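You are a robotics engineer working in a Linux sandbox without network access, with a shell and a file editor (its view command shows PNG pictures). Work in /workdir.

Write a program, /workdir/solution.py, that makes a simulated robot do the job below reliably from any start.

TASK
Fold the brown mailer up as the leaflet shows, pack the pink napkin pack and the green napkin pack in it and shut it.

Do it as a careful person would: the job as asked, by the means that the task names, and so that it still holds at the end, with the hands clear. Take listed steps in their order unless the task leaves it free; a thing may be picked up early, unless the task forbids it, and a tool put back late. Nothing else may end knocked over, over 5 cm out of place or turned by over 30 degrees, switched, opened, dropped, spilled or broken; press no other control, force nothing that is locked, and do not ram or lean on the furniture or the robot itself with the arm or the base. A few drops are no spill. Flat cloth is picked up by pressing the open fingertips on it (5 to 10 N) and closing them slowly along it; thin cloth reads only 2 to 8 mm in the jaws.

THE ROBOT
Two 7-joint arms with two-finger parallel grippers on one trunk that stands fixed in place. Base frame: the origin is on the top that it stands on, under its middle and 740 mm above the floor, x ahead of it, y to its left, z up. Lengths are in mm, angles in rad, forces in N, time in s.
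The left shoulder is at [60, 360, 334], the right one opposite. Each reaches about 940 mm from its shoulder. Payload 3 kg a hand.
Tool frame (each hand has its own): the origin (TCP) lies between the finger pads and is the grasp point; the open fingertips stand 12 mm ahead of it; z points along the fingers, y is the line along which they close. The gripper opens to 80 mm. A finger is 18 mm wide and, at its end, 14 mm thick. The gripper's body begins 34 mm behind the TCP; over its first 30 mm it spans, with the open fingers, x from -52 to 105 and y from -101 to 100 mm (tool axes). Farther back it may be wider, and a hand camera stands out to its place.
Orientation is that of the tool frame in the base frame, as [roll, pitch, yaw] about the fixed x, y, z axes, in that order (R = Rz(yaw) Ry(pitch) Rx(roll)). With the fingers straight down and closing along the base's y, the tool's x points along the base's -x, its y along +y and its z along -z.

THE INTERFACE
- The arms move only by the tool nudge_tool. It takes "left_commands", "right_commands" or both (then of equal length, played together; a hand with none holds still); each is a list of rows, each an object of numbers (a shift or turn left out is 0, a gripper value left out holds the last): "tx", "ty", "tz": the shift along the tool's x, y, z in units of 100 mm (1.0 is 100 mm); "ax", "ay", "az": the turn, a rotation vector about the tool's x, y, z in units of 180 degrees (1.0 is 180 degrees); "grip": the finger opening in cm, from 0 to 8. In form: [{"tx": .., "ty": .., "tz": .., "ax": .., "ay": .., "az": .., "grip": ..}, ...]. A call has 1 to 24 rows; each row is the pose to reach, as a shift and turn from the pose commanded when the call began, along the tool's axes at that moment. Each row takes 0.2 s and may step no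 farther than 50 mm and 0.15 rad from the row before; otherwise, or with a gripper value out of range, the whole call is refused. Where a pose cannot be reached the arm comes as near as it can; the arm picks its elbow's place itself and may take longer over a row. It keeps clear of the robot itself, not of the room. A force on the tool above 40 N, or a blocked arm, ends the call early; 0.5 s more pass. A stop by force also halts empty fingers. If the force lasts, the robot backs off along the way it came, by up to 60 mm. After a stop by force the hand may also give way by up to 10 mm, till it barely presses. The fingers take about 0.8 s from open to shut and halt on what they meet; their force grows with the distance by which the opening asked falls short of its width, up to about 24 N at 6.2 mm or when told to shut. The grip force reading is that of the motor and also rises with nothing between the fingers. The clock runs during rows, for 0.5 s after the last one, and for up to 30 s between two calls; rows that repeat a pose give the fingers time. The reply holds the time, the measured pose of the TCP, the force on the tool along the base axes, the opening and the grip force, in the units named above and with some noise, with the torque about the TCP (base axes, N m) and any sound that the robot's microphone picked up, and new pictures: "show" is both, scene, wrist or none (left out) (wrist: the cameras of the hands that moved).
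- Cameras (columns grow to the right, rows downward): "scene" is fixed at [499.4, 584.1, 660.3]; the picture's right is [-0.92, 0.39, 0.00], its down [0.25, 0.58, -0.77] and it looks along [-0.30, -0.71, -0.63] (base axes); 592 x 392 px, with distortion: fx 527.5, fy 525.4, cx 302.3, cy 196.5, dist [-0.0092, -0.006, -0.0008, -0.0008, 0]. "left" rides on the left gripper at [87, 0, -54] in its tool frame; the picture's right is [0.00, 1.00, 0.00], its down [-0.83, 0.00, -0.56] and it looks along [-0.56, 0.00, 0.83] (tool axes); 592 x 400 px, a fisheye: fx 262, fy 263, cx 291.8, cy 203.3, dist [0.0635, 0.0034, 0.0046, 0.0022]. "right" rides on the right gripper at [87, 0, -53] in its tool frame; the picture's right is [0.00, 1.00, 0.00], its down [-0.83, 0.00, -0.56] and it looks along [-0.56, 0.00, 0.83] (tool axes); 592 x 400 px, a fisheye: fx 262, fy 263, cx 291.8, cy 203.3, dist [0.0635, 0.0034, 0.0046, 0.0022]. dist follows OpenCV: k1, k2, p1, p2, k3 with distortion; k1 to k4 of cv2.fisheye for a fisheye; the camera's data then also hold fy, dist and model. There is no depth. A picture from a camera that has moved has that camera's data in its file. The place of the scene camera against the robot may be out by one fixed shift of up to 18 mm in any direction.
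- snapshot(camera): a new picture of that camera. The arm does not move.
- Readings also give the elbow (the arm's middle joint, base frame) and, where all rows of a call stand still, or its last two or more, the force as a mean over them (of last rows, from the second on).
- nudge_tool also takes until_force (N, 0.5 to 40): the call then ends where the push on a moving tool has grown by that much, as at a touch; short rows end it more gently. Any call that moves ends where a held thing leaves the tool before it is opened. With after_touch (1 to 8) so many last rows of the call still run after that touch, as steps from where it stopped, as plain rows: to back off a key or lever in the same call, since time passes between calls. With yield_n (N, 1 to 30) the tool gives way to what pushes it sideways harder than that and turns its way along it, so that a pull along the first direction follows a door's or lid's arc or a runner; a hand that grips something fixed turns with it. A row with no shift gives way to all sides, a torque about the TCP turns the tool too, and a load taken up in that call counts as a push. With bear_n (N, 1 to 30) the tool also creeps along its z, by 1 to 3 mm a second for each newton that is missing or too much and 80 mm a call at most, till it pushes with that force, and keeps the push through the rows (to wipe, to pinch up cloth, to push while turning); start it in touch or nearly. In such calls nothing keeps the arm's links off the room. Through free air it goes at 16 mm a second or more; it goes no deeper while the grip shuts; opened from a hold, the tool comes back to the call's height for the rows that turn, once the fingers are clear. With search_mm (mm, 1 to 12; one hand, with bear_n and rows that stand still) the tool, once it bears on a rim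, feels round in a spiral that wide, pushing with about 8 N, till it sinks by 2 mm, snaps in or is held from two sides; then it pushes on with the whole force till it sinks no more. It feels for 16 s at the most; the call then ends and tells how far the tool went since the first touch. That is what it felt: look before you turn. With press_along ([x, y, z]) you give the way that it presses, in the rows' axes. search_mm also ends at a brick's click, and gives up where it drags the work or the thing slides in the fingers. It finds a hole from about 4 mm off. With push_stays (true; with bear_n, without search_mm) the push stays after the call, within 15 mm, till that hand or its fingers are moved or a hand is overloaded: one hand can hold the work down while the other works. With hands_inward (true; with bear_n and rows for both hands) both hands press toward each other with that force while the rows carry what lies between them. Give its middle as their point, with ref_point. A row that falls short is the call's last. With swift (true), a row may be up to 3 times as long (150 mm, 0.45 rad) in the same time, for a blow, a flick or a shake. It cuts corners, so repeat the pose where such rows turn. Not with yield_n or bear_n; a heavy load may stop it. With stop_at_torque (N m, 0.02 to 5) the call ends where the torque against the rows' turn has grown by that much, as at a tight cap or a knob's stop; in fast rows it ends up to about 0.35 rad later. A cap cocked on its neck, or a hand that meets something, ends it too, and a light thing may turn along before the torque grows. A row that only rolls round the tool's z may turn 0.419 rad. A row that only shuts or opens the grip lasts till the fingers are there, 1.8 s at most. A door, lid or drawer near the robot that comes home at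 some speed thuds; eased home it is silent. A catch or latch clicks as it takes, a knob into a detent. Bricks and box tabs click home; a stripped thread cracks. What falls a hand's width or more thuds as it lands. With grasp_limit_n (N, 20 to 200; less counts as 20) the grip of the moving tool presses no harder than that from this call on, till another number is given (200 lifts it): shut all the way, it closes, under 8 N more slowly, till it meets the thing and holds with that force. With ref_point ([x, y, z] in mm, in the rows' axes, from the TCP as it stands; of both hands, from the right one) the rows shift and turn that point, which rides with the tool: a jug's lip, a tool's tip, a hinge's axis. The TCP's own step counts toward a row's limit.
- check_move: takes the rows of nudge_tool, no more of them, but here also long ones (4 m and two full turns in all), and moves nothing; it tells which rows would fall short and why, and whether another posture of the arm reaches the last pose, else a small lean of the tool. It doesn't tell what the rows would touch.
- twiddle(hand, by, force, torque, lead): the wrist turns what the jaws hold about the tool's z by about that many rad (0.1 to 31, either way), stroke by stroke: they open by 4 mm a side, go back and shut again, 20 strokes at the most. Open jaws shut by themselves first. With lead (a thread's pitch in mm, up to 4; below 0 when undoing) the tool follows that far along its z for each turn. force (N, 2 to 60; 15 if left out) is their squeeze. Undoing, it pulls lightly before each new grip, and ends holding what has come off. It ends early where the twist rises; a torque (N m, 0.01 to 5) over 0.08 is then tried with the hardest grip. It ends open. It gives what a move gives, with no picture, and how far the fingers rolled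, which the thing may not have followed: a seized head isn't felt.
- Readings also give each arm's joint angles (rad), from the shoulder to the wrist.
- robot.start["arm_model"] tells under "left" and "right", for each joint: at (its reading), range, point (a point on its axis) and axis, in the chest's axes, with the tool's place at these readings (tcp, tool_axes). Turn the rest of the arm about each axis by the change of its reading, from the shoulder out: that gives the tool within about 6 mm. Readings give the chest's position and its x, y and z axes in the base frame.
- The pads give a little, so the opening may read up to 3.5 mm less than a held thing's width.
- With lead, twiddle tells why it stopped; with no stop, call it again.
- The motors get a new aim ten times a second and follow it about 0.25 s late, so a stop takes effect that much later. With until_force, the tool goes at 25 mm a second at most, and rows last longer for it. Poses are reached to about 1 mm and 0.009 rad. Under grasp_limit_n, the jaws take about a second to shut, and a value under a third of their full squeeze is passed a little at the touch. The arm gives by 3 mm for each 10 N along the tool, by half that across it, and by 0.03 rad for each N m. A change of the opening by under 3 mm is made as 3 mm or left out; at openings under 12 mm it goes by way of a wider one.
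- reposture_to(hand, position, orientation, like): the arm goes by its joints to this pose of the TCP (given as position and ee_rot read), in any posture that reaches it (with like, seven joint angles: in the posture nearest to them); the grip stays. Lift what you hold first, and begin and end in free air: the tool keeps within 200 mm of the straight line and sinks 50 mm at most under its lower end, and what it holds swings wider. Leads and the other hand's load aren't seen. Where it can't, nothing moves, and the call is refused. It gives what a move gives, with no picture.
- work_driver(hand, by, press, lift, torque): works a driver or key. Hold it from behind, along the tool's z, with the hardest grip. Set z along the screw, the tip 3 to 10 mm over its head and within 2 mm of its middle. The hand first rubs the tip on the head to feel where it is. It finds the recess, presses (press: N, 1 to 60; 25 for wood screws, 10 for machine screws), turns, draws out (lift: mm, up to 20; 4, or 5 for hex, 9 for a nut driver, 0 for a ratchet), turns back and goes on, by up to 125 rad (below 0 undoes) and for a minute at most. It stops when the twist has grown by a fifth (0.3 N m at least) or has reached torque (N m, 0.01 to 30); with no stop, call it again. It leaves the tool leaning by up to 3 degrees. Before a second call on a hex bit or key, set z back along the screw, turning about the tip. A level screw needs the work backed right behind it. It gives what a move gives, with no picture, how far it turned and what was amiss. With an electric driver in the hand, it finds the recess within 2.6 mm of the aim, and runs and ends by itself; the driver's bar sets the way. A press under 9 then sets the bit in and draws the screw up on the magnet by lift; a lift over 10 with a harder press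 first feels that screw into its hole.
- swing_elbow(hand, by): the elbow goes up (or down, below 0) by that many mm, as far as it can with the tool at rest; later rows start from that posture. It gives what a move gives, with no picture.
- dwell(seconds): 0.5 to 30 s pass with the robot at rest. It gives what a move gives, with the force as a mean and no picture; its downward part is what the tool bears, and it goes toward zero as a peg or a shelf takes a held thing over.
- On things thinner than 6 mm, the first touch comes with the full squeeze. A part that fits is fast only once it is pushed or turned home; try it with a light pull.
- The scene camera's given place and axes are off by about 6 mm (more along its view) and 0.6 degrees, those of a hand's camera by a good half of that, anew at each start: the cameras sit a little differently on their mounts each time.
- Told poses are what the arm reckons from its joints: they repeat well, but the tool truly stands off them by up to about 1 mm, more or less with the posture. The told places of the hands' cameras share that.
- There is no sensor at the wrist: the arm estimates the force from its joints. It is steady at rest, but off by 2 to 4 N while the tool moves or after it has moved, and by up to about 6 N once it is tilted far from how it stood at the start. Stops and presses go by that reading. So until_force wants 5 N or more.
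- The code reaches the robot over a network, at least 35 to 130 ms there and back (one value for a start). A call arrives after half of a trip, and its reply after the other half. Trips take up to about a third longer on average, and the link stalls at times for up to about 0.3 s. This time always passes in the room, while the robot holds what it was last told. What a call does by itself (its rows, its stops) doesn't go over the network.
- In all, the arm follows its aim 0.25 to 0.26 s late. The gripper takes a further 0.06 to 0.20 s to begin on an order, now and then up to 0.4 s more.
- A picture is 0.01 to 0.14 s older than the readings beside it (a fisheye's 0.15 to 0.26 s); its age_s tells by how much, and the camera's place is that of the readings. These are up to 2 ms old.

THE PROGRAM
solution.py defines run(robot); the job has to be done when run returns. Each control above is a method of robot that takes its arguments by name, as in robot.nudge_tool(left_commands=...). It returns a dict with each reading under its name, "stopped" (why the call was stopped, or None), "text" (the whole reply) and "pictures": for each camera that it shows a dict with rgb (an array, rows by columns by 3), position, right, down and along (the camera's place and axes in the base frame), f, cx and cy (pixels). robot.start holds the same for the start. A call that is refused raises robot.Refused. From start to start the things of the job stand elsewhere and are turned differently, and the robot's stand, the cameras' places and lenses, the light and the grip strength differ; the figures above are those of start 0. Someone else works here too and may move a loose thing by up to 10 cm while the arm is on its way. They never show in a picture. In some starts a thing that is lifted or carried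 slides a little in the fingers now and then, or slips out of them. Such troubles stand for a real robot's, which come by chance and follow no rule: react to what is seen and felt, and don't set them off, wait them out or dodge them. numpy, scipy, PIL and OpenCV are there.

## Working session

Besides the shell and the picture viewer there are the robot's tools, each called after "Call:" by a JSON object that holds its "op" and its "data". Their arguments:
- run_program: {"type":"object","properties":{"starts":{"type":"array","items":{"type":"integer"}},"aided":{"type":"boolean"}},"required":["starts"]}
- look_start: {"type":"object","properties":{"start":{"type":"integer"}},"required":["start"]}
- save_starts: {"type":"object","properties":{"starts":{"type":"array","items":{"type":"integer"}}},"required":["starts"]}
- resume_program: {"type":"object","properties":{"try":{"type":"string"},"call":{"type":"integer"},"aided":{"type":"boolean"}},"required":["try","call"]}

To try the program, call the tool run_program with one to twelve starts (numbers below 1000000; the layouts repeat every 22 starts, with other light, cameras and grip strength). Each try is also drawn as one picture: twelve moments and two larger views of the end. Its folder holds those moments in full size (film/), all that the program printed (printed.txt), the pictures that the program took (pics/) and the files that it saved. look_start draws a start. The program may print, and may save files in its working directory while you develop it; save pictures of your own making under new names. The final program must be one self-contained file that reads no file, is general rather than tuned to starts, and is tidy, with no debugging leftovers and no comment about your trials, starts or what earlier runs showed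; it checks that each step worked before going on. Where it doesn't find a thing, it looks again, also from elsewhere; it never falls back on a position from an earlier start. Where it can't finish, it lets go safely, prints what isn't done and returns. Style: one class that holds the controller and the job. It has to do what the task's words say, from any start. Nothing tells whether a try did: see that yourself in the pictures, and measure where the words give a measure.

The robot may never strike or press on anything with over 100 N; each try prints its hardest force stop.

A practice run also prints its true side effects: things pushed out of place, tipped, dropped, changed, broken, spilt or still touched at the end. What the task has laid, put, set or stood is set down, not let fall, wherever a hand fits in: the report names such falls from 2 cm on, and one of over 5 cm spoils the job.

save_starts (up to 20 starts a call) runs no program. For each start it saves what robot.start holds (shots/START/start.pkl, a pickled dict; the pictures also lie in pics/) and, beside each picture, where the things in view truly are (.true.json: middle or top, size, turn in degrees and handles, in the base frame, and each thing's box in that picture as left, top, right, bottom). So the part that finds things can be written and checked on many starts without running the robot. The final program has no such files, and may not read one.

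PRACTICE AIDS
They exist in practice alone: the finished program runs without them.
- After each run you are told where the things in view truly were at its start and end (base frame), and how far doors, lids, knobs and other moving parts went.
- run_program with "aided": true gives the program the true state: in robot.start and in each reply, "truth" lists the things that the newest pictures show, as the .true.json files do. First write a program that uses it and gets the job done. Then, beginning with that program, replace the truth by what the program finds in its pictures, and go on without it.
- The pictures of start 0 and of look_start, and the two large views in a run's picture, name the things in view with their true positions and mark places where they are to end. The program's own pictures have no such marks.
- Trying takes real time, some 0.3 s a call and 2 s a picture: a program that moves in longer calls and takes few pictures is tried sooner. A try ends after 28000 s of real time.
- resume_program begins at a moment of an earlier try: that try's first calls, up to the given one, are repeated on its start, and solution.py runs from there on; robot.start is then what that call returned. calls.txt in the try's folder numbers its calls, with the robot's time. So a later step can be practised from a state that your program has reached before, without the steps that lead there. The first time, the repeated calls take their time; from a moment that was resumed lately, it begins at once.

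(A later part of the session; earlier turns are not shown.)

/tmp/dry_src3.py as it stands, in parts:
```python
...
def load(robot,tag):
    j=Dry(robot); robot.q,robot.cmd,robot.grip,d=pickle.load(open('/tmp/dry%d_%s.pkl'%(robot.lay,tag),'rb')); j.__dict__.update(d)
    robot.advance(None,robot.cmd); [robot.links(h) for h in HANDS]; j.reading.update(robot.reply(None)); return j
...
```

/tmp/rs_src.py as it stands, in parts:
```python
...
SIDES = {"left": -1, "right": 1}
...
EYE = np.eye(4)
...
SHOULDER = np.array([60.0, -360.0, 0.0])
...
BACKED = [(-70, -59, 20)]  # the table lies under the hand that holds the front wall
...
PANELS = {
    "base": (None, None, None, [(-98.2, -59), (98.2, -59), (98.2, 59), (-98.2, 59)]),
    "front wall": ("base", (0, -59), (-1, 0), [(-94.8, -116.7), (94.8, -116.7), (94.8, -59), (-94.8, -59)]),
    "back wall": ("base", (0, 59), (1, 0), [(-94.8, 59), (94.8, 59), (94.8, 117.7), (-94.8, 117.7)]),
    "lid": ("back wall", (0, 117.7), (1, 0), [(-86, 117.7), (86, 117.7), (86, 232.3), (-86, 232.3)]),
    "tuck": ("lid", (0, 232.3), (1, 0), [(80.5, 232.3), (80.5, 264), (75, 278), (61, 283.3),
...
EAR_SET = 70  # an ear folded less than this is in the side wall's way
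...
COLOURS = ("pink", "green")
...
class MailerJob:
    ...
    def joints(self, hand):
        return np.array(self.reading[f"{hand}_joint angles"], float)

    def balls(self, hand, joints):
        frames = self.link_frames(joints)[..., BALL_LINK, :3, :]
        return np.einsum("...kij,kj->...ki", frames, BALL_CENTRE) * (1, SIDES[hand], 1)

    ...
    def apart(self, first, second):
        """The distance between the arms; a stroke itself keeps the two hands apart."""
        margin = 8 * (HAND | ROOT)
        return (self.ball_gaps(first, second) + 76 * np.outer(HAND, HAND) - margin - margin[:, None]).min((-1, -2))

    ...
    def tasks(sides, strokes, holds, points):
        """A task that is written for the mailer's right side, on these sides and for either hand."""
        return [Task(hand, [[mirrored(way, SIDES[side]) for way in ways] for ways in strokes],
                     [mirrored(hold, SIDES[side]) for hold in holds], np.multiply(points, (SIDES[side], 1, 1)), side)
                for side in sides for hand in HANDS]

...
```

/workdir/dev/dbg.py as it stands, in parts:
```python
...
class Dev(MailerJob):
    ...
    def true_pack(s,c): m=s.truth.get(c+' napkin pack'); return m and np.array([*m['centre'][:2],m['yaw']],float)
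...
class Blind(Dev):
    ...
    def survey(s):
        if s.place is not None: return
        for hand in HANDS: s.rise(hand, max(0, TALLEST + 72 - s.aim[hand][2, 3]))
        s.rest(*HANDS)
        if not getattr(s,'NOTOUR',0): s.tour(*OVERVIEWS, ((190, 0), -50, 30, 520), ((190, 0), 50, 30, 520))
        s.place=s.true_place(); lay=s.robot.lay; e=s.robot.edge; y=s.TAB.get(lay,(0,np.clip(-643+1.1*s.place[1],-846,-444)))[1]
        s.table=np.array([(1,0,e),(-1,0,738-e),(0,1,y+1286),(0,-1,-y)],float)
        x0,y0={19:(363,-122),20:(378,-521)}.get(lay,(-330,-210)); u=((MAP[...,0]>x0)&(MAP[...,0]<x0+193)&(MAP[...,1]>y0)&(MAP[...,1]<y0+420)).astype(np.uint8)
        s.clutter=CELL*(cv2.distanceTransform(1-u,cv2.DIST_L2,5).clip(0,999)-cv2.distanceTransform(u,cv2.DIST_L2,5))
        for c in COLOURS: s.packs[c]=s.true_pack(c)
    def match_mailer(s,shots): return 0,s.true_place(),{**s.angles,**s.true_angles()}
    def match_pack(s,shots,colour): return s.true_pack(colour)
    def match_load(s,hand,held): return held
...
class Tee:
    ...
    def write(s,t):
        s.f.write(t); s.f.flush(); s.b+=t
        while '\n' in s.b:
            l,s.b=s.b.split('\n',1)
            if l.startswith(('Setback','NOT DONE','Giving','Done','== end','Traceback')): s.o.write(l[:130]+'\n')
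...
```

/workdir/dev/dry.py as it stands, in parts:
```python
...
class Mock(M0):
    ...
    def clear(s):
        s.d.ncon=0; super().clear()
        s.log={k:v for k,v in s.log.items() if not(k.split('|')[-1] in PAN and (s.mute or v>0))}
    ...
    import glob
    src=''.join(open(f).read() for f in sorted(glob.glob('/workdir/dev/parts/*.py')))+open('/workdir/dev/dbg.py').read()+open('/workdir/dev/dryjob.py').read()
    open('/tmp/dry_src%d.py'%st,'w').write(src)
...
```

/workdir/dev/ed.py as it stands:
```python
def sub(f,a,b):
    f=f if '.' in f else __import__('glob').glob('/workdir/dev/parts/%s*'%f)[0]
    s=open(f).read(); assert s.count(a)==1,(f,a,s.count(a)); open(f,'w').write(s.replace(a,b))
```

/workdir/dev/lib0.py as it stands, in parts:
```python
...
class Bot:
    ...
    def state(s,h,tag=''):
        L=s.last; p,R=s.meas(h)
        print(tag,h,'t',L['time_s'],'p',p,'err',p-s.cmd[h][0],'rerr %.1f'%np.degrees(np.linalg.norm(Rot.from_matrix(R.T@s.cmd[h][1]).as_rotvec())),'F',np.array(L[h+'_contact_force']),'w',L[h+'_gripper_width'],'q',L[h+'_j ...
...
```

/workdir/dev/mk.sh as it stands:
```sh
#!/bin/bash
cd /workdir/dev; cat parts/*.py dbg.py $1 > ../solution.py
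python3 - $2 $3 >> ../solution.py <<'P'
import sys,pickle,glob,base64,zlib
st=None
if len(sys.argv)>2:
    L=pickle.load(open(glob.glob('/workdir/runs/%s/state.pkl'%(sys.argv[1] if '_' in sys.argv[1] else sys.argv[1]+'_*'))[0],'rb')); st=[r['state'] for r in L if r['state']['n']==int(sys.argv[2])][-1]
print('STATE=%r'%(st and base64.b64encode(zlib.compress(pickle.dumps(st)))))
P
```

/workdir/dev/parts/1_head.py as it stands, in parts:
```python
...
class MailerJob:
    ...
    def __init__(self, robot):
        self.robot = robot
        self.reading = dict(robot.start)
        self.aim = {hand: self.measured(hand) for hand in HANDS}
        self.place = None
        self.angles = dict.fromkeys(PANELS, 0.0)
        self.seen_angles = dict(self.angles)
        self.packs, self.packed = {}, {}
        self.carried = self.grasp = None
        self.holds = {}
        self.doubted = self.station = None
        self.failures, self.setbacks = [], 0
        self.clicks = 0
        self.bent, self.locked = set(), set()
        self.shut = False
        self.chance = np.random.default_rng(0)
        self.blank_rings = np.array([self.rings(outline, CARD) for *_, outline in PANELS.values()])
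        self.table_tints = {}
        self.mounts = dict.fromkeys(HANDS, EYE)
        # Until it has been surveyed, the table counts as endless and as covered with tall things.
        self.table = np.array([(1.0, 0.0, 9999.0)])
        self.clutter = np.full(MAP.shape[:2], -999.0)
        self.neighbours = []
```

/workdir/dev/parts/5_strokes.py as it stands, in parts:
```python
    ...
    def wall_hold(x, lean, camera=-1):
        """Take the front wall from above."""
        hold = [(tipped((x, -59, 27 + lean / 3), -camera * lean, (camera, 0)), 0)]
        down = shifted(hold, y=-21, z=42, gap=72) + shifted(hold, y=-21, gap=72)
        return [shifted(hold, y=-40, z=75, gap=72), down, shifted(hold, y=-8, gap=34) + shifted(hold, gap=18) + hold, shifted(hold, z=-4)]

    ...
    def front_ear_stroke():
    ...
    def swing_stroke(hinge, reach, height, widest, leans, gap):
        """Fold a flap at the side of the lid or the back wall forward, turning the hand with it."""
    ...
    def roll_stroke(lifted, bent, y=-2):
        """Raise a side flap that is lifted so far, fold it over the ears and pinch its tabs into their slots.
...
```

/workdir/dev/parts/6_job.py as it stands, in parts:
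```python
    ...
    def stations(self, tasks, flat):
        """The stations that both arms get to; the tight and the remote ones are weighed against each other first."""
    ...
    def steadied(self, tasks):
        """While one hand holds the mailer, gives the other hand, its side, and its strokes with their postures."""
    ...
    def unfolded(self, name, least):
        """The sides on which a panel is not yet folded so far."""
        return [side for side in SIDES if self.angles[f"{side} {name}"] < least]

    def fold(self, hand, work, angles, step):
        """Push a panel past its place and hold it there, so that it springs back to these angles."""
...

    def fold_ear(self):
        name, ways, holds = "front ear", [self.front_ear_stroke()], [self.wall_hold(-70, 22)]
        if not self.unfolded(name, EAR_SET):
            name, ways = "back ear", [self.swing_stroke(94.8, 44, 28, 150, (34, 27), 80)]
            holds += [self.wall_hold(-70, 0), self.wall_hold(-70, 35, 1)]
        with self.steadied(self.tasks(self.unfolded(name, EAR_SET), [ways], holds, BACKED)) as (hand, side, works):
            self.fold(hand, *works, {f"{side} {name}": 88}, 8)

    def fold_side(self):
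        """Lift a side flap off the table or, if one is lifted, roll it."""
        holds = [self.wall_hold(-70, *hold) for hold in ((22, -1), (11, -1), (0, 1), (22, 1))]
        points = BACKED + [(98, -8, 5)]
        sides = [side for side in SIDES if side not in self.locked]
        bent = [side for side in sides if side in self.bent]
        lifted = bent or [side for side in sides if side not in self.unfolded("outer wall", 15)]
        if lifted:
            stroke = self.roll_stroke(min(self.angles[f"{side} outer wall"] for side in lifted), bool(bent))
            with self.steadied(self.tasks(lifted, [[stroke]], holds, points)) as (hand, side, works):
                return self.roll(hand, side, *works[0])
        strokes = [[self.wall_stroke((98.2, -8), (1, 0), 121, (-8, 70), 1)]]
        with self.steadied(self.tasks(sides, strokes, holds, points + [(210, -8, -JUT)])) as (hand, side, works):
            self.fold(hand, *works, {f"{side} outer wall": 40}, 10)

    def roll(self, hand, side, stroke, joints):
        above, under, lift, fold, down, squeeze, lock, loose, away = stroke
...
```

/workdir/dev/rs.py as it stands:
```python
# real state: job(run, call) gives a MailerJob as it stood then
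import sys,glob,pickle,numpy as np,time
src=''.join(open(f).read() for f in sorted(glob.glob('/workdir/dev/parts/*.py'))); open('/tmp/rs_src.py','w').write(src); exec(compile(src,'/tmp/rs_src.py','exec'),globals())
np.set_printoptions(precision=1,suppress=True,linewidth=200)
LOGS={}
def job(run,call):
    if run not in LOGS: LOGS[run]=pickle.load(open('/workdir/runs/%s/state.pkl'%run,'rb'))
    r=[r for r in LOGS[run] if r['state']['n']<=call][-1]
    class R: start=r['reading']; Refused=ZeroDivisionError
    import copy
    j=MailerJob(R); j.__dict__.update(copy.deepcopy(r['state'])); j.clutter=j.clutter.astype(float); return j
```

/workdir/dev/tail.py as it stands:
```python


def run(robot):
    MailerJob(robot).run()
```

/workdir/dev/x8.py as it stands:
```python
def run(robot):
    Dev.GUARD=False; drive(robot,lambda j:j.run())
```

```bash
cd /workdir/runs; for f in 06[136]_start*/log.txt; do grep -A8 "== shutting" $f >/dev/null && echo "$(echo $f | cut -c1-12) $(sed -n '/== folding the tuck/,$p' $f | grep -m1 find | grep -o 'err \[[^]]*\]\| ld=[-+0-9]*\| t=[-+0-9]*' | tr '\n' ' ') | $(sed -n '/== shutting/,$p' $f | grep -m3 'shut_lid M\|mount\|ride' | cut -d' ' -f3- | cut -d'|' -f1 | tr '\n' ';')"; done | cut -c1-190
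```

```text
061_start50/ err [ 1.3  0.4 -0.1]  | M+1+0-0 t=70 ;M+1+1-0 ld=8 t=127 ;M+1+9-0 ld=72 t=119 lwt=92 liw=87 lw=88 ;
061_start54/ err [-0.4 -0.4 -0.1]  | M+0+0-0 t=71 ;M-1+0-0 ld=8 t=128 ;M-1+7-0 ld=72 t=119 ;
061_start56/ err [-1.8 -1.3 -0.3]  | M-2-1-0 t=70 ;M-1+2-1 ld=8 t=128 ;M-1+9-0 ld=73 t=117 rw=88 ;
061_start57/ err [-0.  -0.4  0.1]  | M-0-0+0 t=70 ;M-0+1+0 ld=8 t=128 ;M-1+7+0 ld=72 t=119 ;
061_start58/ err [2.5 0.9 0.1]  | M+3+1+0 t=68 ;M+2+2+0 ld=8 t=130 ;M+1-0+0 ld=69 lwt=95 liw=85 ;
061_start62/ err [0.4 0.4 0.4]  | M+0+0+0 t=71 ;M+1+1+0 ld=8 t=127 ;M+0+12+0 ld=73 t=112 ;
061_start65/ err [ 1.1  0.1 -0.7]  | M+1+0-1 t=70 ;M+0+2-1 ld=8 t=128 ;M+1-1+0 ld=70 t=131 lwt=94 liw=86 lw=88 ;
061_start67/ err [ 1.9  0.3 -0.1]  | M+2+0-0 t=67 ;M+2+0-0 ld=8 t=127 ;M+2+6-0 ld=72 t=123 ;
061_start77/ err [-0.3 -1.8  0.1]  t=64-3  | M-0-2+0 t=73 ;M+0-0+0 ld=8 t=127 ;M+0+8+0 bw=91 ld=73 t=117 ;
063_start66/ err [ 2.1  0.3 -0. ]  t=61-3  | M+2+0-0 t=68 ;M+2+1-0 ld=8 t=128 ;M+2-2-0 ld=70 t=133 lwt=94 liw=85 lw=88 ;
063_start68/ err [-0.2 -0.3  1. ]  t=64-3  | M-0-0+1 t=72 ;M+0+1+1 ld=8 t=128 rwt=88 ;M-1+11-0 ld=74 t=113 ;
063_start70/ err [ 2.3  0.9 -0.8]  | M+2+1-1 t=69 ;M+2+1-1 ld=8 t=127 ;M+3+6+0 ld=72 t=124 ;
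063_start71/ err [ 0.3  0.6 -0.5]  t=62-4  | M+0+1-1 t=72 ;M-0+1-1 ld=8 t=127 ;M+0+8-1 ld=73 t=118 ;
063_start73/ err [ 0.3 -1.3 -0.8]  | M+0-1-1 t=69 ;M+0-1-1 ld=7 t=130 ;M+1+6+0 ld=72 t=123 ;
063_start75/ err [ 1.8  2.9 -0.1]  | M+2+3-0 t=70 ;M+2+3-0 ld=9 t=125 ;M+1-0-0 ld=71 t=133 lw=88 ;
063_start78/ err [-1.3 -2.4 -0.4]  | M+0-2-0 t=74 ;M-0+0-1 ld=8 t=129 ;M+0+4-0 ld=72 t=127 lw=88 rw=88 ;
063_start83/ err [ 2.7 -0.1 -0.7]  | M+3-0-1 t=72 ;M+2+1-1 ld=8 t=129 ;M+3+6+0 ld=72 t=124 ;
066_start25/ err [ 0.9 -1.5  0.9]  | 
066_start30/ err [ 0.9 -1.   1. ]  ld=2+4  | M+1+1+1 t=76 ;M-0+10+1 ld=13 t=121 ;M-1+18-0 ld=75 t=101 lw=89 ;
066_start31/ err [ 0.4 -0.7  0.3]  | M+0-1+0 t=72 ;M-1+2+0 ld=9 t=127 ;M-0+8+0 ld=73 t=119 ;
066_start32/ err [-1.4 -0.2  0.1]  | M-1-0+0 t=73 ;M-2+2+0 ld=8 t=128 ;M-2+6+0 bw=91 ld=72 t=124 ;
066_start34/ err [-0.1 -1.8  0.1]  ld=2+3  | M-0-2+0 t=75 ;M-1+2+0 ld=9 t=126 ;M-1+6+0 ld=72 t=124 rw=88 ;
066_start36/ err [-0.   1.1  0.2]  | M-0+1+0 t=72 ;M-1+2+0 ld=8 t=128 rwt=89 ;M-0+12+0 bw=91 ld=73 t=113 ;
066_start38/ err [ 2.5 -2.   0.6]  ld=2+6  t=63+8  | M+3+0+1 t=83 ;M+2+21-0 tilt29 ld=58 t=64 lwt=92 liw=87 lw=88 ;M-1+33+1 ld=76 t=62 ;
066_start42/ err [1.1 0.3 0.3]  ld=2+6  t=63-7  | M+1+2+0 t=77 ;M+1+2+0 tilt2 t=79 ;
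066_start43/ err [ 2.5 -1.8 -0. ]  | M+3-2-0 t=70 ;M+3-2-0 ld=8 t=132 ;M+2-3-0 ld=69 t=134 lwt=94 liw=86 lw=88 ;
```

```bash
cd /workdir/dev; python3 - <<'P'
from ed import sub
sub('6','''            stations = itertools.islice(self.stations(tasks, flat), 8)
''','''            stations = itertools.islice(self.stations(tasks, flat), 8 * (self.angles["lid"] < 30))
''')
P
for s in 43 42 32 36; do echo "--- $s"; grep -B7 -A1 "Setback (rolling" ../runs/066_start$s/log.txt | grep -v "glance\|TEXT" | cut -c1-140; done; echo; grep -B6 "Setback (folding the ears" ../runs/066_start34/log.txt | cut -c1-140;  grep -B4 -A5 "Setback (packing" ../runs/066_start30/log.txt | cut -c1-160
```

```text
--- 43
496 leg M-2+1-0  |l F-7,0,21 w2.6 e4
   posture right off 0.24 False
501 roll M-2+1-0  |r F1,1,1 w0.0
502 lift M-3+1-0 rfe=89 rbe=88 row=85 rwt=5 riw=4 |r F-0,1,2 w0.0
503 fold M-3+1-0 bw=78 row=83 rwt=73 riw=21 |r F-3,-1,5 w70.3
504 down M-3+1-0 bw=79 row=88 rwt=59 riw=93 |r F-2,-1,6 w50.3
505 squeeze M+0+0-0 rwt=57 riw=100 |r F-3,-1,2 w30.7
Setback (rolling the side walls): the right hand was stopped in row 3 (left hand): the force on the tool passed its limit at 40 N (the readi
506 free M+0+0-0 rfe=86 rbe=81 row=50 rwt=37 riw=51 |r F0,0,0 w54.8
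--
595 grip M-1-1-0  |l F0,-1,-2 w2.6
596 leg M-0-0-0  |l F-1,1,-0 w2.6
597 leg M-1-1-0  |l F2,-2,17 w2.6 e4
600 fold M-1-1-0  |r F-1,0,1 w54.4
601 fold M-0-0-0 low=46 lwt=8 liw=7 |r F-1,-0,0 w54.4
602 fold M-0-0-0 lfe=88 lbe=87 low=65 |r F-2,-0,0 w54.4
604 away M-0-0-0 low=54 lwt=3 liw=3 |r F-1,-0,1 w54.4
Setback (rolling the side walls): the right hand was stopped in row 4 (left hand): the force on the tool passed its limit at 40 N (the readi
605 free M-0-0-0 lfe=86 low=33 lwt=1 liw=1 |r F-0,-1,-0 w78.4
--- 42
718 take_hold M+4-2+1  |r F0,-1,1 w71.7
719 close M+4-0+0  |r F0,1,1 w2.8
720 grip M+4-1+0  |r F0,1,1 w2.8
721 leg M+4-0+0  |r F3,1,8 w2.8 e4
724 roll M+9-1-1 low=-0 lwt=31 liw=4 |l F-27,7,17 w58.2 e16
725 lift M+10-3-1  |l F-3,0,0 w56.3
Setback (rolling the side walls): the left hand was stopped in row 3 (left hand): the force on the tool passed its limit at 51 N (the readin
726 free M+9-3+0 low=4 lwt=23 liw=0 |l F-1,1,-0 w80.0
--
765 take_hold M+2-2+1  |r F1,1,1 w71.7
766 close M+4-0-0  |r F1,0,1 w2.8
767 grip M+4-0-0  |r F1,0,1 w2.8
768 leg M+4-0-0  |r F3,2,10 w2.8 e4
771 roll M+4-0-0 low=9 lwt=28 liw=2 |l F-2,1,-0 w56.0
772 lift M+9-1-1 low=42 lwt=114 |l F-19,1,14 w56.9 e11
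773 fold M+9-2-1 lwt=107 liw=5 |l F-3,0,2 w48.1
Setback (rolling the side walls): the left hand was stopped in row 6 (left hand): the force on the tool passed its limit at 40 N (the readin
774 free M+8-2-0 low=24 lwt=62 liw=2 |l F-1,1,-0 w72.0
--- 32
prepared left side left [ 292.5   -1.2 -109. ] hold [1] way [0] cpu10 gap 12
529 take_hold M+2-2-0  |r F-0,0,-1 w72.0
530 close M+1-1-0  |r F-1,-1,0 w2.6
531 grip M+2-1-0  |r F-0,-1,0 w2.6
532 leg M+2+0-0 low=31 |r F9,-6,34 w2.6 e4
Setback (rolling the side walls): the left arm was stopped: stopped (right hand): the force on the tool passed its limit at 40 N (the readin
535 leave_hold M+2-1-0  |r F-2,3,1 w71.6
--- 36
363 take_hold M-0+1+0  |r F-0,1,2 w71.8
364 close M-1+1+0 fw=90 |r F-0,-1,1 w2.6
365 grip M-1+1+0  |r F-0,-1,1 w2.6
366 haul M-78-166+15 bw=81 |r F-0,2,1 w2.6
367 leave_hold M+0+1+0 fw=79 |r F-1,0,2 w71.6
368 leave_hold M+0+1+0  |r F0,-0,-0 w71.6
Setback (rolling the side walls): the right hand fell short of its aim.
369 free M+0+1+0  |r F-0,-0,-3 w79.6
--
   posture right off 0.47 False
414 take_posture M-1+1-0  |r F0,1,1 w71.8
   REFUSED 414 reposture_to was refused: it found no way there; nothing moved
   posture right off 0.34 True
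417 take_hold M-1+1-0  |r F1,-0,1 w71.8
Setback (rolling the side walls): the right hand fell short of its aim.
418 free M-1+1-0  |r F1,-1,-2 w79.8

195 away M-2-2+1 bw=88 |l F1,-0,-2 w0.0
199 leave_hold M-2-2+1  |r F0,0,2 w79.6
200 leave_hold M-2-2+1  |r F1,2,1 w79.6
204 find[0.0] [214.6 116.4 -93.8] err [-1.6 -0.7  0.8]  
== folding the ears: call 204 t450 cpu55
haul right [214.6 116.4 -93.8] [257.3  78.2   3.7] [200.   40.  101.2]
Setback (folding the ears): the right arm finds no free way.
610 above M+0-3+0  |l F-1,0,1 w79.6
  612 pack pink [221.2 659.9 179. ] err [ 2.2 -0.1 -1. ] z 8.0 tilt 0
613 pick M+0-3+0  |l F-1,1,2 w79.6
614 down M+0-3+0  |l F1,-2,7 w79.6
Setback (packing the pink pack): the left hand was stopped in row 5 (left hand): the force on the tool changed by as much as was asked; the commanded pose now l
615 free M+0-3+0  |l F-0,0,1 w79.6
616 rise M+0-3+0  |l F-2,0,1 w79.6
  620 pack pink [182.1 583.8 177.5] err [ 0.1 -0.2 -1.5] z 8.0 tilt 0
625 find[0.0] [219.2  81.8 -90.3] err [ 0.8 -4.1  0.3] fw=90-6 ld=-0+3 lwt=87+3 BAD
pick left pink [182.1 583.8 177.5] [-0.9 -0.2  0.   2.9 -0.5  0.7 -0.4] lean 25
```

```bash
cd /workdir/dev; cat > t56.py <<'P'
from rs import *
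for run,h,a,b in (('066_start43','left',494,506),('066_start43','left',595,605),('066_start32','right',530,535)):
    L=pickle.load(open('/workdir/runs/%s/state.pkl'%run,'rb')); seen=set(); print(run)
    for r in L:
        n=r['state']['n']; R=r['reading']
        if a<=n<=b and n not in seen:
            seen.add(n); j=job(run,n); print(n,round(R['time_s']),np.array(R[h+'_contact_force']),np.array(R[h+'_position']),np.array(R[h+'_joint angles']).round(2).tolist() if n==a+3 else '','apart %.0f'%j.apart(j.balls('left',j.joints('left')),j.balls('right',j.joints('right'))))
P
python3 t56.py; sed -n '/== rolling/,/== packing/p' ../runs/066_start42/log.txt | grep -v "glance\|TEXT\|take_hold\|leave_hold\|close\|grip\|haul\|posture" | cut -c1-150 | sed -n 14,52p
```

```text
066_start43
494 1040 [ 0.2 -0.5 -0.4] [209.6  29.8  43. ]  apart 262
495 1041 [ 0.2  0.1 -0.8] [209.6  29.8  43.2]  apart 262
496 1042 [-2.2  6.6 21.2] [209.6  29.5  42.8]  apart 262
497 1044 [-0.7  3.1 15.4] [209.8  29.3  42.7] [1.1, 0.28, 0.01, 2.89, -0.08, -0.22, -0.04] apart 261
498 1045 [ 0.8 -0.7 10.1] [210.   29.4  42.5]  apart 257
499 1047 [ 1.1 -3.7 11.2] [209.9  29.8  42.4]  apart 227
500 1048 [ 1.1 -2.9 13.9] [209.7  29.9  42.3]  apart 227
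501 1052 [ 1.5 -1.3 11.2] [209.7  30.   42.2]  apart 205
502 1057 [-0.3  1.3 12.7] [209.7  30.1  42.2]  apart 67
503 1061 [ 2.1 -0.9  4.6] [209.6  30.4  42.1]  apart 43
504 1064 [ 1.2  0.6 11.1] [209.7  30.3  42. ]  apart 52
505 1065 [ 1.8 -1.2 -0.5] [210.7  28.1  42.2]  apart 45
506 1067 [-0.1  0.6  0. ] [210.6  28.6  42.1]  apart 35
066_start43
595 1279 [ 0.5  0.8 -1.7] [204.3  29.3  42.6]  apart 229
596 1280 [ 0.2 -1.2 -0.2] [203.4  29.4  42.7]  apart 229
597 1283 [-0.4  3.3 16.8] [203.7  29.4  42.2]  apart 229
598 1286 [ 0.8  4.9 22.5] [203.8  29.4  42.1] [1.74, 0.35, -0.7, 2.8, -0.94, -0.17, 1.4] apart 228
599 1288 [ 1.2  2.3 14.6] [203.8  29.4  42.1]  apart 118
600 1291 [ 2.4  1.2 13.1] [203.8  29.3  42.1]  apart 93
601 1296 [ 0.6  2.5 11.4] [203.5  29.5  42. ]  apart 142
602 1298 [ 1.1  1.7 12.7] [203.4  29.3  42. ]  apart 107
603 1302 [ 0.9  1.5 11.8] [203.4  29.3  42. ]  apart 108
604 1303 [ 0.2  1.2 -0.2] [203.4  29.7  42.1]  apart 134
605 1306 [ 1.   0.6 -1.8] [203.4  29.8  42. ]  apart 161
066_start32
530 1181 [-0.5  1.5  0.3] [212.7 -50.4  42.4]  apart 248
531 1182 [-0.8  0.4  0.4] [212.7 -50.6  42.5]  apart 248
532 1183 [-8.5 -6.3 33.7] [213.  -50.4  42. ]  apart 250
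534 1187 [ 1.   0.5 -0.4] [213.  -50.5  41.5]  apart 250
535 1190 [3.7 0.9 0.6] [193.9 -44.2  41.9]  apart 249
567 lift M+2+2-0 rfe=89 rbe=89 row=87 rwt=5 riw=4 |l F2,0,-1 w0.0
568 fold M+2+2-0 row=83 rwt=79 riw=16 |l F-1,-1,2 w70.3
569 down M+2+2-0 bw=81 row=88 rwt=72 riw=76 |l F0,-0,1 w50.2
570 squeeze M-0+3+1 rbe=92 row=90 rwt=68 riw=101 |l F5,1,-3 w16.8
   heard click, click
574 lock M-0+3+1 bw=88 rbe=90 rwt=90 riw=91 |l F4,0,21 w16.4 e6
575 loose M+0+2-0 rwt=88 |l F1,0,-1 w43.9
576 away M+1+3-0  |l F2,-0,-1 w43.9
585 find[0.0] [319.9 341.8  38.3] err [ 0.2  0.1 -0.3] lfe=75+14 lbe=85+5 row=90+3 BAD
599 find[0.0] [350.  317.1 -82. ] err [-1.8  0.3  0. ] lfe=75+14 lbe=85+6 row=90+4 BAD
prepared left side left [350.  317.1 -82. ] hold [0] way [0] cpu6 gap 26
607 leg M+5-1+0  |r F2,-1,7 w2.8 e4
610 fold M+5-1+0  |l F-1,2,0 w53.9
611 fold M+4+1+0 tilt1 fw=88 lfe=77 low=22 lwt=43 liw=12 |l F-2,2,-1 w54.2
612 fold M+4+1+0 fw=89 low=4 lwt=22 liw=-1 |l F-0,1,-0 w53.9
614 away M+5+0+0  |l F-1,1,0 w53.9
622 find[0.003] [350.7 310.  -82.4] err [-1.1 -0.6  0.4] lfe=77+11 lbe=85+6 lwt=22-22 row=90+4 BAD
prepared left side left [350.7 310.  -82.4] hold [1] way [0] cpu0 gap 33
630 leg M-2+1+0  |r F0,-1,8 w2.8 e4
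633 fold M-2-0+0 low=1 lwt=19 |l F-3,2,-0 w53.9 e2
634 fold M-2+1-1 lfe=79 low=22 lwt=52 liw=10 |l F-2,2,-3 w54.2
635 fold M-2+1+0 low=5 lwt=25 liw=-1 |l F-1,2,-1 w53.9
637 away M-1+0+0  |l F-0,2,-2 w53.9
645 find[0.0] [350.5 309.7 -82.6] err [-2.2  0.8  0.6] lfe=79+9 lbe=85+6 low=5+10 lwt=25-25 row=90+4 BAD
659 find[0.0] [378.9 300.5 -97.7] err [-2.5 -0.2  0.7] lfe=79+9 lbe=85+7 low=5+10 lwt=25-25 row=90+4 BAD
prepared left side left [378.9 300.5 -97.7] hold [0] way [0] cpu7 gap 33
667 leg M+3-1-0  |r F1,-1,8 w2.8 e4
670 roll M+3-1-0  |l F-1,2,0 w0.0
671 lift M+2+0-0 lfe=80 |l F-3,-0,0 w0.0
672 fold M+3-1-0  |l F-0,0,-1 w70.1
673 down M+3-1-0  |l F-0,0,0 w50.0
674 squeeze M+3-1-0 lfe=87 |l F0,0,-0 w18.1
678 lock M+3-1-0  |l F-1,1,-1 w16.1
681 lock M+3-1-0  |l F-1,1,0 w16.3
684 lock M+3-1-0  |l F-1,-0,-0 w15.5
687 lock M+3-1-0  |l F-2,0,0 w15.9
688 loose M+3-1-0  |l F-1,1,-0 w44.0
689 away M+3-1-0  |l F-1,1,-1 w44.0
697 find[0.0] [378.6 295.7 -97.9] err [-1.2 -0.8 -0.1] fw=90-6 lfe=87-3 lbe=85+9 lwt=25-13 liw=-0+15 row=90+4 BAD
```

```bash
cd /workdir/dev; sed -n '/== folding the ears/,/== rolling/p' ../runs/066_start42/log.txt | grep "prepared\|fold M\|away\|find\|leg" | cut -c1-150 | head -30;  sed -n '/== rolling/,/== packing/p' ../runs/066_start42/log.txt | grep "lfe" | cut -c1-130 | head -4
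cat > t57.py <<'P'
from rs import *
import re
rows=[]; ears=[]
for d in sorted(glob.glob('/workdir/runs/06[36]_*')):
    run=d.split('/')[-1]; T=open(d+'/log.txt').read()
    for m in re.finditer(r'^(\d+) (?:leg|steadied) .*\|(.) F(-?\d+),(-?\d+),(-?\d+) w([\d.]+)',T,re.M):
        j=job(run,int(m[1])); h='left' if m[2]=='l' else 'right'
        rows.append((float(m[6])>50,np.linalg.norm(j.aim[h][:2,3]-SHOULDER[:2]*(1,SIDES[h])),int(m[5])))
    m=re.search(r'== rolling the side walls: call (\d+)',T)
    if m:
        j=job(run,int(m[1])); ears.append((run[-2:],[(round(j.truth['brown mailer '+n]['now']),round(j.angles[n])) for n in PANELS if 'ear' in n]))
    LOGS.clear()
R=np.array(rows)
for k in (1,0):
    for lo in range(300,850,50):
        F=R[(R[:,0]==k)&(R[:,1]>=lo)&(R[:,1]<lo+50),2]
        if len(F): print(k,lo,len(F),F.min(),np.median(F),F.max())
for e in ears: print(*e)
P
python3 t57.py
```

```text
360 find[0.0] [ 424.6  338.3 -110.5] err [-0.5 -0.9  0.5]  
prepared left side left [ 424.6  338.3 -110.5] hold [0] way [0] cpu6 gap 29
369 leg M+0-1-0 row=-0 |r F2,1,4 w2.8 e2
373 fold M+0+0-0  |l F1,1,-0 w0.0
374 fold M+1+3-1 lfe=115 |l F-2,-0,0 w0.0
375 fold M+1+2-0 lfe=152 |l F-2,1,0 w0.0
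377 away M+0+0-0 lfe=87 |l F-0,1,-1 w0.0
386 find[0.0] [ 424.9  336.9 -110.9] err [-0.7 -1.3 -0.1] row=-3+3 
402 find[0.0] [408.3 339.4  -6.1] err [0.6 0.7 0.1]  
prepared left side right [408.3 339.4  -6.1] hold [0] way [0] cpu5 gap 20
409 leg M+1+1+0 tilt1  |r F-0,-4,9 w2.8 e4
414 fold M+1+1+0  |l F0,0,0 w0.0
415 fold M-2+2+1 rfe=114 row=-0 |l F3,0,-1 w0.0
416 fold M-1+1+0 rfe=151 |l F2,2,-0 w0.0
418 away M-0+2+0 rfe=87 |l F2,-0,-2 w0.0
428 find[0.0] [406.9 339.4  -6.1] err [0.9 1.7 0.1] row=-3+3 
442 find[0.0] [395.  357.1 -81.3] err [-0.9  0.1  0.3]  
prepared left side left [395.  357.1 -81.3] hold [0] way [0] cpu7 gap 32
450 leg M+0-0+0  |r F1,-1,2 w2.8
453 fold M+0-0+0  |l F-2,2,-0 w80.0
455 fold M+0+1-1 bw=90 lbe=107 |l F-3,0,0 w79.8
456 fold M+0+1-1 bw=85 lbe=148 |l F-1,-0,-1 w79.8
458 away M-0-1+0 bw=83 lbe=85 |l F0,1,-2 w80.0
466 find[0.0] [394.3 356.3 -81.3] err [-0.6  0.8  0.3] lbe=85+7 rfe=85+3 row=-3+3 
482 find[0.0] [317.8 337.9  23.9] err [1.6 0.5 0.1] lbe=85+5 rfe=85+3 
prepared left side right [317.8 337.9  23.9] hold [2] way [0] cpu6 gap 31
490 leg M+2+0+0  |r F-1,-4,10 w2.9 e5
493 fold M+2+1+0  |l F3,-1,1 w80.0
495 fold M+2+1+0 rbe=109 |l F1,1,0 w79.8
496 fold M+2+1+0 bw=85 rbe=149 |l F1,-1,0 w79.9
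520 find[0.0] [303.7 339.9  53.5] err [2.4 0.2 0.5] lfe=75+14 lbe=85+5 rfe=85+3 rbe=86+3 row=-3+3 BAD
543 find[0.0] [303.6 340.4  53.2] err [ 1.5  0.6 -0.2] lfe=75+14 lbe=85+6 rbe=86+4 BAD
555 find[0.0] [320.8 340.2  38.1] err [ 1.3  1.3 -0.1] lfe=75+14 lbe=85+6 rbe=86+4 BAD
585 find[0.0] [319.9 341.8  38.3] err [ 0.2  0.1 -0.3] lfe=75+14 lbe=85+5 row=90+3 BAD
1 300 28 21.0 26.0 34.0
1 350 9 21.0 23.0 26.0
1 400 2 20.0 21.0 22.0
1 450 1 20.0 20.0 20.0
1 600 1 16.0 16.0 16.0
1 650 3 14.0 14.0 14.0
1 700 3 13.0 14.0 16.0
1 750 3 11.0 13.0 14.0
0 300 70 2.0 14.0 34.0
0 350 78 0.0 13.5 23.0
0 400 43 6.0 12.0 20.0
0 450 12 6.0 9.5 16.0
0 500 4 9.0 10.5 14.0
0 550 2 9.0 9.0 9.0
0 600 7 5.0 8.0 10.0
0 650 13 0.0 7.0 12.0
0 700 4 4.0 8.5 9.0
0 750 1 8.0 8.0 8.0
66 [(78, 89), (81, 86), (86, 88), (85, 90)]
68 [(85, 88), (82, 86), (84, 88), (84, 86)]
69 [(79, 89), (82, 86), (83, 88), (85, 88)]
70 [(82, 88), (83, 88), (82, 88), (83, 88)]
71 [(80, 88), (82, 92), (87, 88), (84, 87)]
73 [(86, 88), (82, 88), (80, 89), (84, 89)]
74 [(76, 88), (83, 86), (86, 88), (87, 89)]
75 [(88, 88), (84, 86), (85, 88), (82, 86)]
78 [(83, 88), (81, 84), (83, 88), (82, 87)]
79 [(82, 88), (82, 84), (80, 88), (83, 88)]
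82 [(81, 88), (84, 87), (81, 88), (83, 88)]
83 [(85, 88), (81, 84), (84, 88), (80, 83)]
25 [(80, 88), (86, 90), (81, 88), (86, 89)]
30 [(86, 88), (84, 87), (86, 88), (86, 89)]
31 [(78, 88), (82, 85), (86, 88), (84, 88)]
32 [(84, 88), (79, 81), (85, 88), (82, 85)]
34 [(79, 89), (80, 84), (86, 88), (85, 87)]
36 [(87, 88), (83, 88), (86, 89), (85, 89)]
38 [(81, 88), (83, 85), (81, 88), (83, 86)]
42 [(75, 88), (85, 90), (85, 88), (86, 90)]
43 [(86, 88), (85, 90), (79, 88), (80, 88)]
64 [(87, 89), (82, 85), (86, 88), (85, 88)]
```

```bash
cd /workdir/dev; cat > t58.py <<'P'
from rs import *
import re
for d in sorted(glob.glob('/workdir/runs/06[36]_*')):
    run=d.split('/')[-1]; T=open(d+'/log.txt').read()
    if '== rolling' not in T: continue
    T=T[T.index('== folding the ears'):T.index('== packing') if '== packing' in T else None]; cur={}; last=''; out=[]
    for l in T.split('\n'):
        if l.startswith('== roll'): out.append('|ROLL')
        m=re.match(r'prepared (\w+) side (\w+).*hold \[(\d)\]',l)
        if m: last='%s%s'%(m[2][0],m[3])
        if l.startswith('haul'): last='haul'
        if 'find' in l: continue
        for n,v in re.findall(r'(\w[fb]e)=(-?\d+)(?= |$)',l):
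            v=int(v)
            if 60<cur.get(n,0)<95 and v<cur[n]-2 and v<84: out.append('%s:%s %s %d>%d'%(last,l.split()[1],n,cur[n],v))
            cur[n]=v
    print(run[-2:],'; '.join(out))
P
python3 t58.py | cut -c1-260
```

```text
66 r2:close lfe 85>80; |ROLL; l1:leave_hold lbe 87>82
68 |ROLL
69 r2:close lfe 85>81; |ROLL; l1:leave_hold lbe 87>83
70 r2:close lfe 86>82; |ROLL; r1:leave_hold rfe 88>83
71 r2:close lfe 86>80; |ROLL
73 l2:close rfe 86>81; |ROLL
74 r2:close lfe 87>77; |ROLL
75 |ROLL; r2:leave_hold rbe 87>83
78 r2:close lfe 86>83; |ROLL; l2:leave_hold lbe 87>82
79 l2:close rfe 85>80; r2:close lfe 87>82; |ROLL; l1:leave_hold lbe 87>82
82 l2:close rfe 86>81; r2:leave_hold lfe 84>81; |ROLL
83 |ROLL; l0:leave_hold lbe 87>82
25 r2:close lfe 86>81; l2:close rfe 86>82; |ROLL
30 |ROLL
31 r2:close lfe 84>79; |ROLL; l3:leave_hold lbe 87>83
32 |ROLL; l2:leave_hold lbe 86>81
34 r2:leave_hold lfe 82>79; |ROLL; l2:leave_hold lbe 83>80
36 |ROLL
38 l2:close rfe 85>81; r2:close lfe 86>82; |ROLL; l1:leave_hold lbe 87>83
42 r2:close lfe 85>75; |ROLL
43 l2:close rfe 84>80; |ROLL; r1:free rbe 88>81
64 |ROLL; r0:close lfe 87>81; l0:leave_hold lbe 87>82
```

```bash
cd /workdir/dev; python3 - <<'P'
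from ed import sub
sub('6','''    def fold_ear(self):
        name, ways, holds = "front ear", [self.front_ear_stroke()], [self.wall_hold(-70, 22)]
        if not self.unfolded(name, EAR_SET):
            name, ways = "back ear", [self.swing_stroke(94.8, 44, 28, 150, (34, 27), 80)]
            holds += [self.wall_hold(-70, 0), self.wall_hold(-70, 35, 1)]
        with self.steadied(self.tasks(self.unfolded(name, EAR_SET), [ways], holds, BACKED)) as (hand, side, works):
''','''    def fold_ear(self, sides=()):
        """Fold in an ear that stands out, a front one first; or the front ear of one of these sides."""
        name, ways, holds = "front ear", [self.front_ear_stroke()], [self.wall_hold(-70, 22)]
        sides = sides or self.unfolded(name, EAR_SET)
        if not sides:
            name, ways = "back ear", [self.swing_stroke(94.8, 44, 28, 150, (34, 27), 80)]
            sides = self.unfolded(name, EAR_SET)
            holds += [self.wall_hold(-70, 0), self.wall_hold(-62, 35, 1)]
        with self.steadied(self.tasks(sides, [ways], holds, BACKED)) as (hand, side, works):
''')
sub('6','''        """Lift a side flap off the table or, if one is lifted, roll it."""''','''        """Lift a side flap off the table or, if one is lifted, roll it. One that fell back has met an ear."""''')
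sub('6','''        bent = [side for side in sides if side in self.bent]
        lifted = bent or [side for side in sides if side not in self.unfolded("outer wall", 15)]
        if lifted:
            stroke = self.roll_stroke(min(self.angles[f"{side} outer wall"] for side in lifted), bool(bent))
            with self.steadied(self.tasks(lifted, [[stroke]], holds, points)) as (hand, side, works):
                return self.roll(hand, side, *works[0])
''','''        for side in sides:
            if self.angles[f"{side} outer wall"] > 22:
                stroke = self.roll_stroke(self.angles[f"{side} outer wall"], side in self.bent)
                with self.steadied(self.tasks([side], [[stroke]], holds, points)) as (hand, _, works):
                    return self.roll(hand, side, *works[0])
            if side in self.lifted:
                self.lifted.remove(side)
                return self.fold_ear([side])
''')
sub('6','''            self.fold(hand, *works, {f"{side} outer wall": 40}, 10)
''','''            self.fold(hand, *works, {f"{side} outer wall": 40}, 10)
            self.lifted.add(side)
''')
sub('1','self.bent, self.locked = set(), set()','self.lifted, self.bent, self.locked = set(), set(), set()')
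s=open('dbg.py').read()
s=s.replace("        for c in COLOURS: s.packs[c]=s.true_pack(c)\n","        for c in COLOURS: s.packs[c]=s.true_pack(c)\n        s.neighbours=[(EYE,np.array([e-738,-1100,-99.]),np.array([e,y-150,5.])) if lay>18 and lay<21 else (EYE,np.array([e-738,y+1436,-99.]),np.array([e,1100,5.]))]\n")
open('dbg.py','w').write(s)
P
grep -h "find" ../runs/06[136]_start*/log.txt | grep -o "[lr]ow=[1-6][0-9][-+][0-9]*" | sort | uniq -c | sort -k2 | awk '{printf "%s(%s) ",$2,$1}'; ls /tmp/dry16_*
(OMP_NUM_THREADS=1 timeout 500 python3 -u dry.py 16 from=ctt > /tmp/d16.txt 2>&1; OMP_NUM_THREADS=1 timeout 300 python3 -u dry.py 20 from=ctt > /tmp/d20.txt 2>&1 ) & OMP_NUM_THREADS=1 timeout 330 python3 -u dry.py 19 to=packing > /tmp/d19.txt 2>&1; grep -v "alone\|posture" /tmp/d19.txt | cut -c1-130; cat /tmp/d16.txt /tmp/d20.txt | cut -c1-130
```

```text
low=24-4(1) low=24-9(1) row=28+5(1) row=28+6(1) row=39-15(1) row=41-25(1) row=42-4(1) row=48-7(1) row=49+44(1) row=50+9(1) row=50-13(1) row=50-8(1) row=51+17(1) /tmp/dry16_ctt.pkl
/tmp/dry16_fte.pkl
/tmp/dry16_ftlw.pkl
/tmp/dry16_ftt.pkl
/tmp/dry16_ltgpa.pkl
/tmp/dry16_ltppa.pkl
/tmp/dry16_ptgp.pkl
/tmp/dry16_ptpp.pkl
/tmp/dry16_rtbw.pkl
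/tmp/dry16_rtfw.pkl
/tmp/dry16_rtsw.pkl
/tmp/dry16_stl.pkl
== laying the pink pack aside: call 18 t38 cpu1
== laying the green pack aside: call 18 t38 cpu1
pick left green [101. -89. 155.] [ 1.3  0.3  0.   2.3  0.4  0.9 -2.6] lean 25
set down [400. 380. 270.]
== raising the front wall: call 38 t75 cpu3
drag [ 14. 196. -96.] [ 470. -400.  -81.]
Setback (looking): the mailer does not look as it should.
drag [ 29.2  93.3 -80.6] [ 470.  -400.   -80.6]
drag [ 25.6  -8.7 -81. ] [ 470. -400.  -81.]
drag [  33.1 -112.6  -81. ] [ 470. -400.  -81.]
drag [  54.6 -214.3  -80.5] [ 470.  -400.   -80.5]
drag [ 116.4 -298.4  -80.3] [ 470.  -400.   -80.3]
drag [ 216.6 -325.7  -80.4] [ 470.  -400.   -80.4]
drag [ 305.8 -380.6  -81.4] [ 470.  -400.   -81.4]
drag [ 409.7 -391.9  -81.7] [ 470.  -400.   -81.7]
drag [ 481.8 -402.7  -81.7] [ 470.  -400.   -81.7]
prepared right side right [ 465.4 -397.4  -81.1] hold [1] way [1] cpu81 gap 14
      !! {'right q7': 2.08}
== raising the back wall: call 226 t450 cpu85
haul right [ 465.6 -397.1  -81.4] [ 532.8 -378.5 -126.4] [ 500.  -360.  -171.4]
haul right [ 500.  -360.  -171.4] [ 560.  -295.  -171.4] [ 620.  -230.  -171.4]
prepared right side left [ 618.  -230.3 -171.4] hold [0] way [0] cpu147 gap 9
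== folding the ears: call 293 t610 cpu234
haul right [ 619.2 -229.1 -171.5] [ 587.1 -294.6 -171.5] [ 455.  -360.  -171.5]
haul left [ 455.  -360.  -171.5] [ 395.  -350.  -186.5] [ 335.  -340.  -201.5]
      !! {'right_l6_0|tuck flap': -6.0}
      !! {'right_l6_0|tuck flap': -6.0}
      !! {'right_l6_0|tuck flap': -7.0}
prepared left side right [ 334.7 -341.   157.9] hold [0] way [0] cpu13 gap 20
prepared right side left [ 333.  -339.1  157.7] hold [0] way [0] cpu1 gap 20
prepared right side left [ 332.6 -340.4  158. ] hold [2] way [0] cpu1 gap 15
haul right [ 330.9 -340.6  157.7] [ 348.  -350.3  180.2] [ 365.  -360.   202.7]
haul left [ 365.  -360.   202.7] [ 365.  -370.   232.7] [ 365.  -380.   262.7]
prepared right side right [ 365.4 -380.5  -97.8] hold [0] way [0] cpu29 gap 13
== rolling the side walls: call 459 t939 cpu280
no haul to [ 410.  -365.  -214.3]
Traceback (most recent call last):
  File "/workdir/dev/dry.py", line 27, in <module>
    exec(compile(src,'/tmp/dry_src%d.py'%st,'exec'),ns); ns['dry'](r,sys.argv[2:]); print('real %.0f'%(time.time()-t))
                                                         ~~~~~~~~~^^^^^^^^^^^^^^^^
  File "/tmp/dry_src16.py", line 2073, in dry
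    try: j.run()
         ~~~~~^^
  File "/tmp/dry_src16.py", line 1869, in run
    self.survey()
    ~~~~~~~~~~~^^
  File "/tmp/dry_src16.py", line 2056, in survey
    s.packs[c][2]+=s.yaw
    ~~~~~~~^^^
KeyError: 'pink'
Traceback (most recent call last):
  File "/workdir/dev/dry.py", line 27, in <module>
    exec(compile(src,'/tmp/dry_src%d.py'%st,'exec'),ns); ns['dry'](r,sys.argv[2:]); print('real %.0f'%(time.time()-t))
                                                         ~~~~~~~~~^^^^^^^^^^^^^^^^
  File "/tmp/dry_src20.py", line 2073, in dry
    try: j.run()
         ~~~~~^^
  File "/tmp/dry_src20.py", line 1869, in run
    self.survey()
    ~~~~~~~~~~~^^
  File "/tmp/dry_src20.py", line 2056, in survey
    s.packs[c][2]+=s.yaw
    ~~~~~~~^^^
KeyError: 'pink'
```

```bash
cd /workdir/dev; python3 - <<'P'
s=open('dryjob.py').read()
s=s.replace("        for c in COLOURS:\n            s.packs[c][2]+=s.yaw\n","        for c in s.packs: s.packs[c][2]+=s.yaw\n")
open('dryjob.py','w').write(s)
P
(OMP_NUM_THREADS=1 timeout 300 python3 -u dry.py 16 from=ctt > /tmp/d16.txt 2>&1; OMP_NUM_THREADS=1 timeout 300 python3 -u dry.py 20 from=ctt > /tmp/d20.txt 2>&1;  OMP_NUM_THREADS=1 timeout 300 python3 -u dry.py 3 from=ctt > /tmp/d3.txt 2>&1 ) & OMP_NUM_THREADS=1 timeout 240 python3 -u dry.py 19 from=rtsw to=packing > /tmp/d19.txt 2>&1; grep -v "alone\|posture" /tmp/d19.txt | cut -c1-130; cat /tmp/d16.txt /tmp/d20.txt /tmp/d3.txt | grep -v "^==.*\(rais\|ears\|roll\|pack\|wings\)" | cut -c1-130
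```

```text
== laying the pink pack aside: call 459 t0 cpu1
== laying the green pack aside: call 459 t0 cpu1
== raising the front wall: call 459 t0 cpu1
== raising the back wall: call 459 t0 cpu1
== folding the ears: call 459 t0 cpu1
== rolling the side walls: call 459 t0 cpu1
no haul to [ 410.  -365.  -214.3]
no haul to [ 470.  -360.  -217.8]
no haul to [ 545.  -340.   -52.8]
no haul to [ 423.  -345.   -37.8]
no haul to [ 504.  -355.  -225.8]
no haul to [ 440.  -340.   -37.8]
no haul to [ 520.  -330.   -45.8]
no haul to [ 485.  -340.   -37.8]
Setback (rolling the side walls): there is no place where the arms can do the next step.
haul left [ 367.1 -379.7  -97.4] [ 448.6 -359.8  -74.9] [ 530.  -340.   -52.4]
prepared right side right [ 532.2 -338.1  -52.8] hold [1] way [0] cpu14 gap 17
prepared right side right [ 533.2 -338.3  -52.8] hold [1] way [0] cpu1 gap 17
haul right [ 533.6 -338.1  -52.2] [ 475.8 -359.1 -131.2] [ 418.  -380.  -210.2]
prepared right side left [ 418.8 -379.9  149.9] hold [2] way [0] cpu19 gap 15
haul right [ 419.1 -378.4  149.8] [ 369.5 -369.2  149.8] [ 320.  -360.   149.8]
prepared right side left [ 320.3 -360.9  148.8] hold [0] way [0] cpu17 gap 27
== packing the pink pack: call 609 t344 cpu218
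== creasing the tuck: call 604 t0 cpu1
no haul to [200.    0.  128.5]
haul right [201.3   0.8  23.5] [193.2 -29.6  46. ] [185.  -60.   68.5]
haul left [185.  -60.   68.5] [200.  -40.   83.5] [215.  -20.   98.5]
prepared right side left [216.8 -19.6  98.9] hold [0] way [1] cpu64 gap 23
== folding the tuck: call 652 t103 cpu65
prepared left side None [219.  -17.7  98.5] hold [] way [0] cpu0 gap 24
== shutting the lid: call 662 t131 cpu66
prepared right side None [220.  -17.9  98.5] hold [] way [0] cpu0 gap 23
Done: the mailer is folded, packed and shut.
== end: call 680 t179 cpu67
real 67
== creasing the tuck: call 637 t0 cpu1
prepared left side right [335.4 323.7  13.9] hold [1] way [1] cpu1 gap 14
== folding the tuck: call 662 t52 cpu2
haul right [337.2 324.1  14.3] [351.1 322.    6.8] [365.  320.   -0.7]
prepared left side None [367.2 321.9  -1.1] hold [] way [0] cpu5 gap 24
== shutting the lid: call 691 t124 cpu8
prepared left side None [368.2 321.7  -1.2] hold [] way [0] cpu0 gap 23
Done: the mailer is folded, packed and shut.
== end: call 705 t174 cpu8
real 8
== creasing the tuck: call 668 t0 cpu1
haul right [216.3  20.8  -4. ] [223.2  10.4  18.5] [230.   0.  41.]
haul right [230.   0.  41.] [222.5 -10.   63.5] [215. -20.  86.]
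      !! {'right_l5_2|tuck flap': -4.0}
prepared right side left [216.8 -19.6  86.4] hold [0] way [1] cpu25 gap 23
== folding the tuck: call 711 t94 cpu26
prepared left side None [219.  -17.7  86. ] hold [] way [0] cpu0 gap 24
== shutting the lid: call 721 t122 cpu27
prepared right side None [220.  -17.9  86. ] hold [] way [0] cpu0 gap 23
Done: the mailer is folded, packed and shut.
== end: call 741 t174 cpu28
real 28
```

```bash
cd /workdir/dev; cat parts/*.py tail.py > /tmp/final.py; awk 'length>120 {print FILENAME":"FNR": "length}' parts/*.py | tr '\n' ' '; python3 -m pyflakes /tmp/final.py 2>&1 | head; cp -r parts old/parts_067; ./mk.sh x8.py; pgrep -fa dry.py
```

```text
parts/2_arm.py:91: 121 parts/4_see.py:28: 125 parts/4_see.py:195: 122 parts/5_strokes.py:39: 121 parts/5_strokes.py:46: 121 parts/5_strokes.py:63: 138 parts/5_strokes.py:117: 123 parts/5_strokes.py:122: 129 parts/5_strokes.py:187: 128 parts/6_job.py:106: 127 parts/6_job.py:461: 124 parts/6_job.py:465: 126 parts/6_job.py:529: 126 parts/6_job.py:592: 126 
python3.13: No module named pyflakes
```

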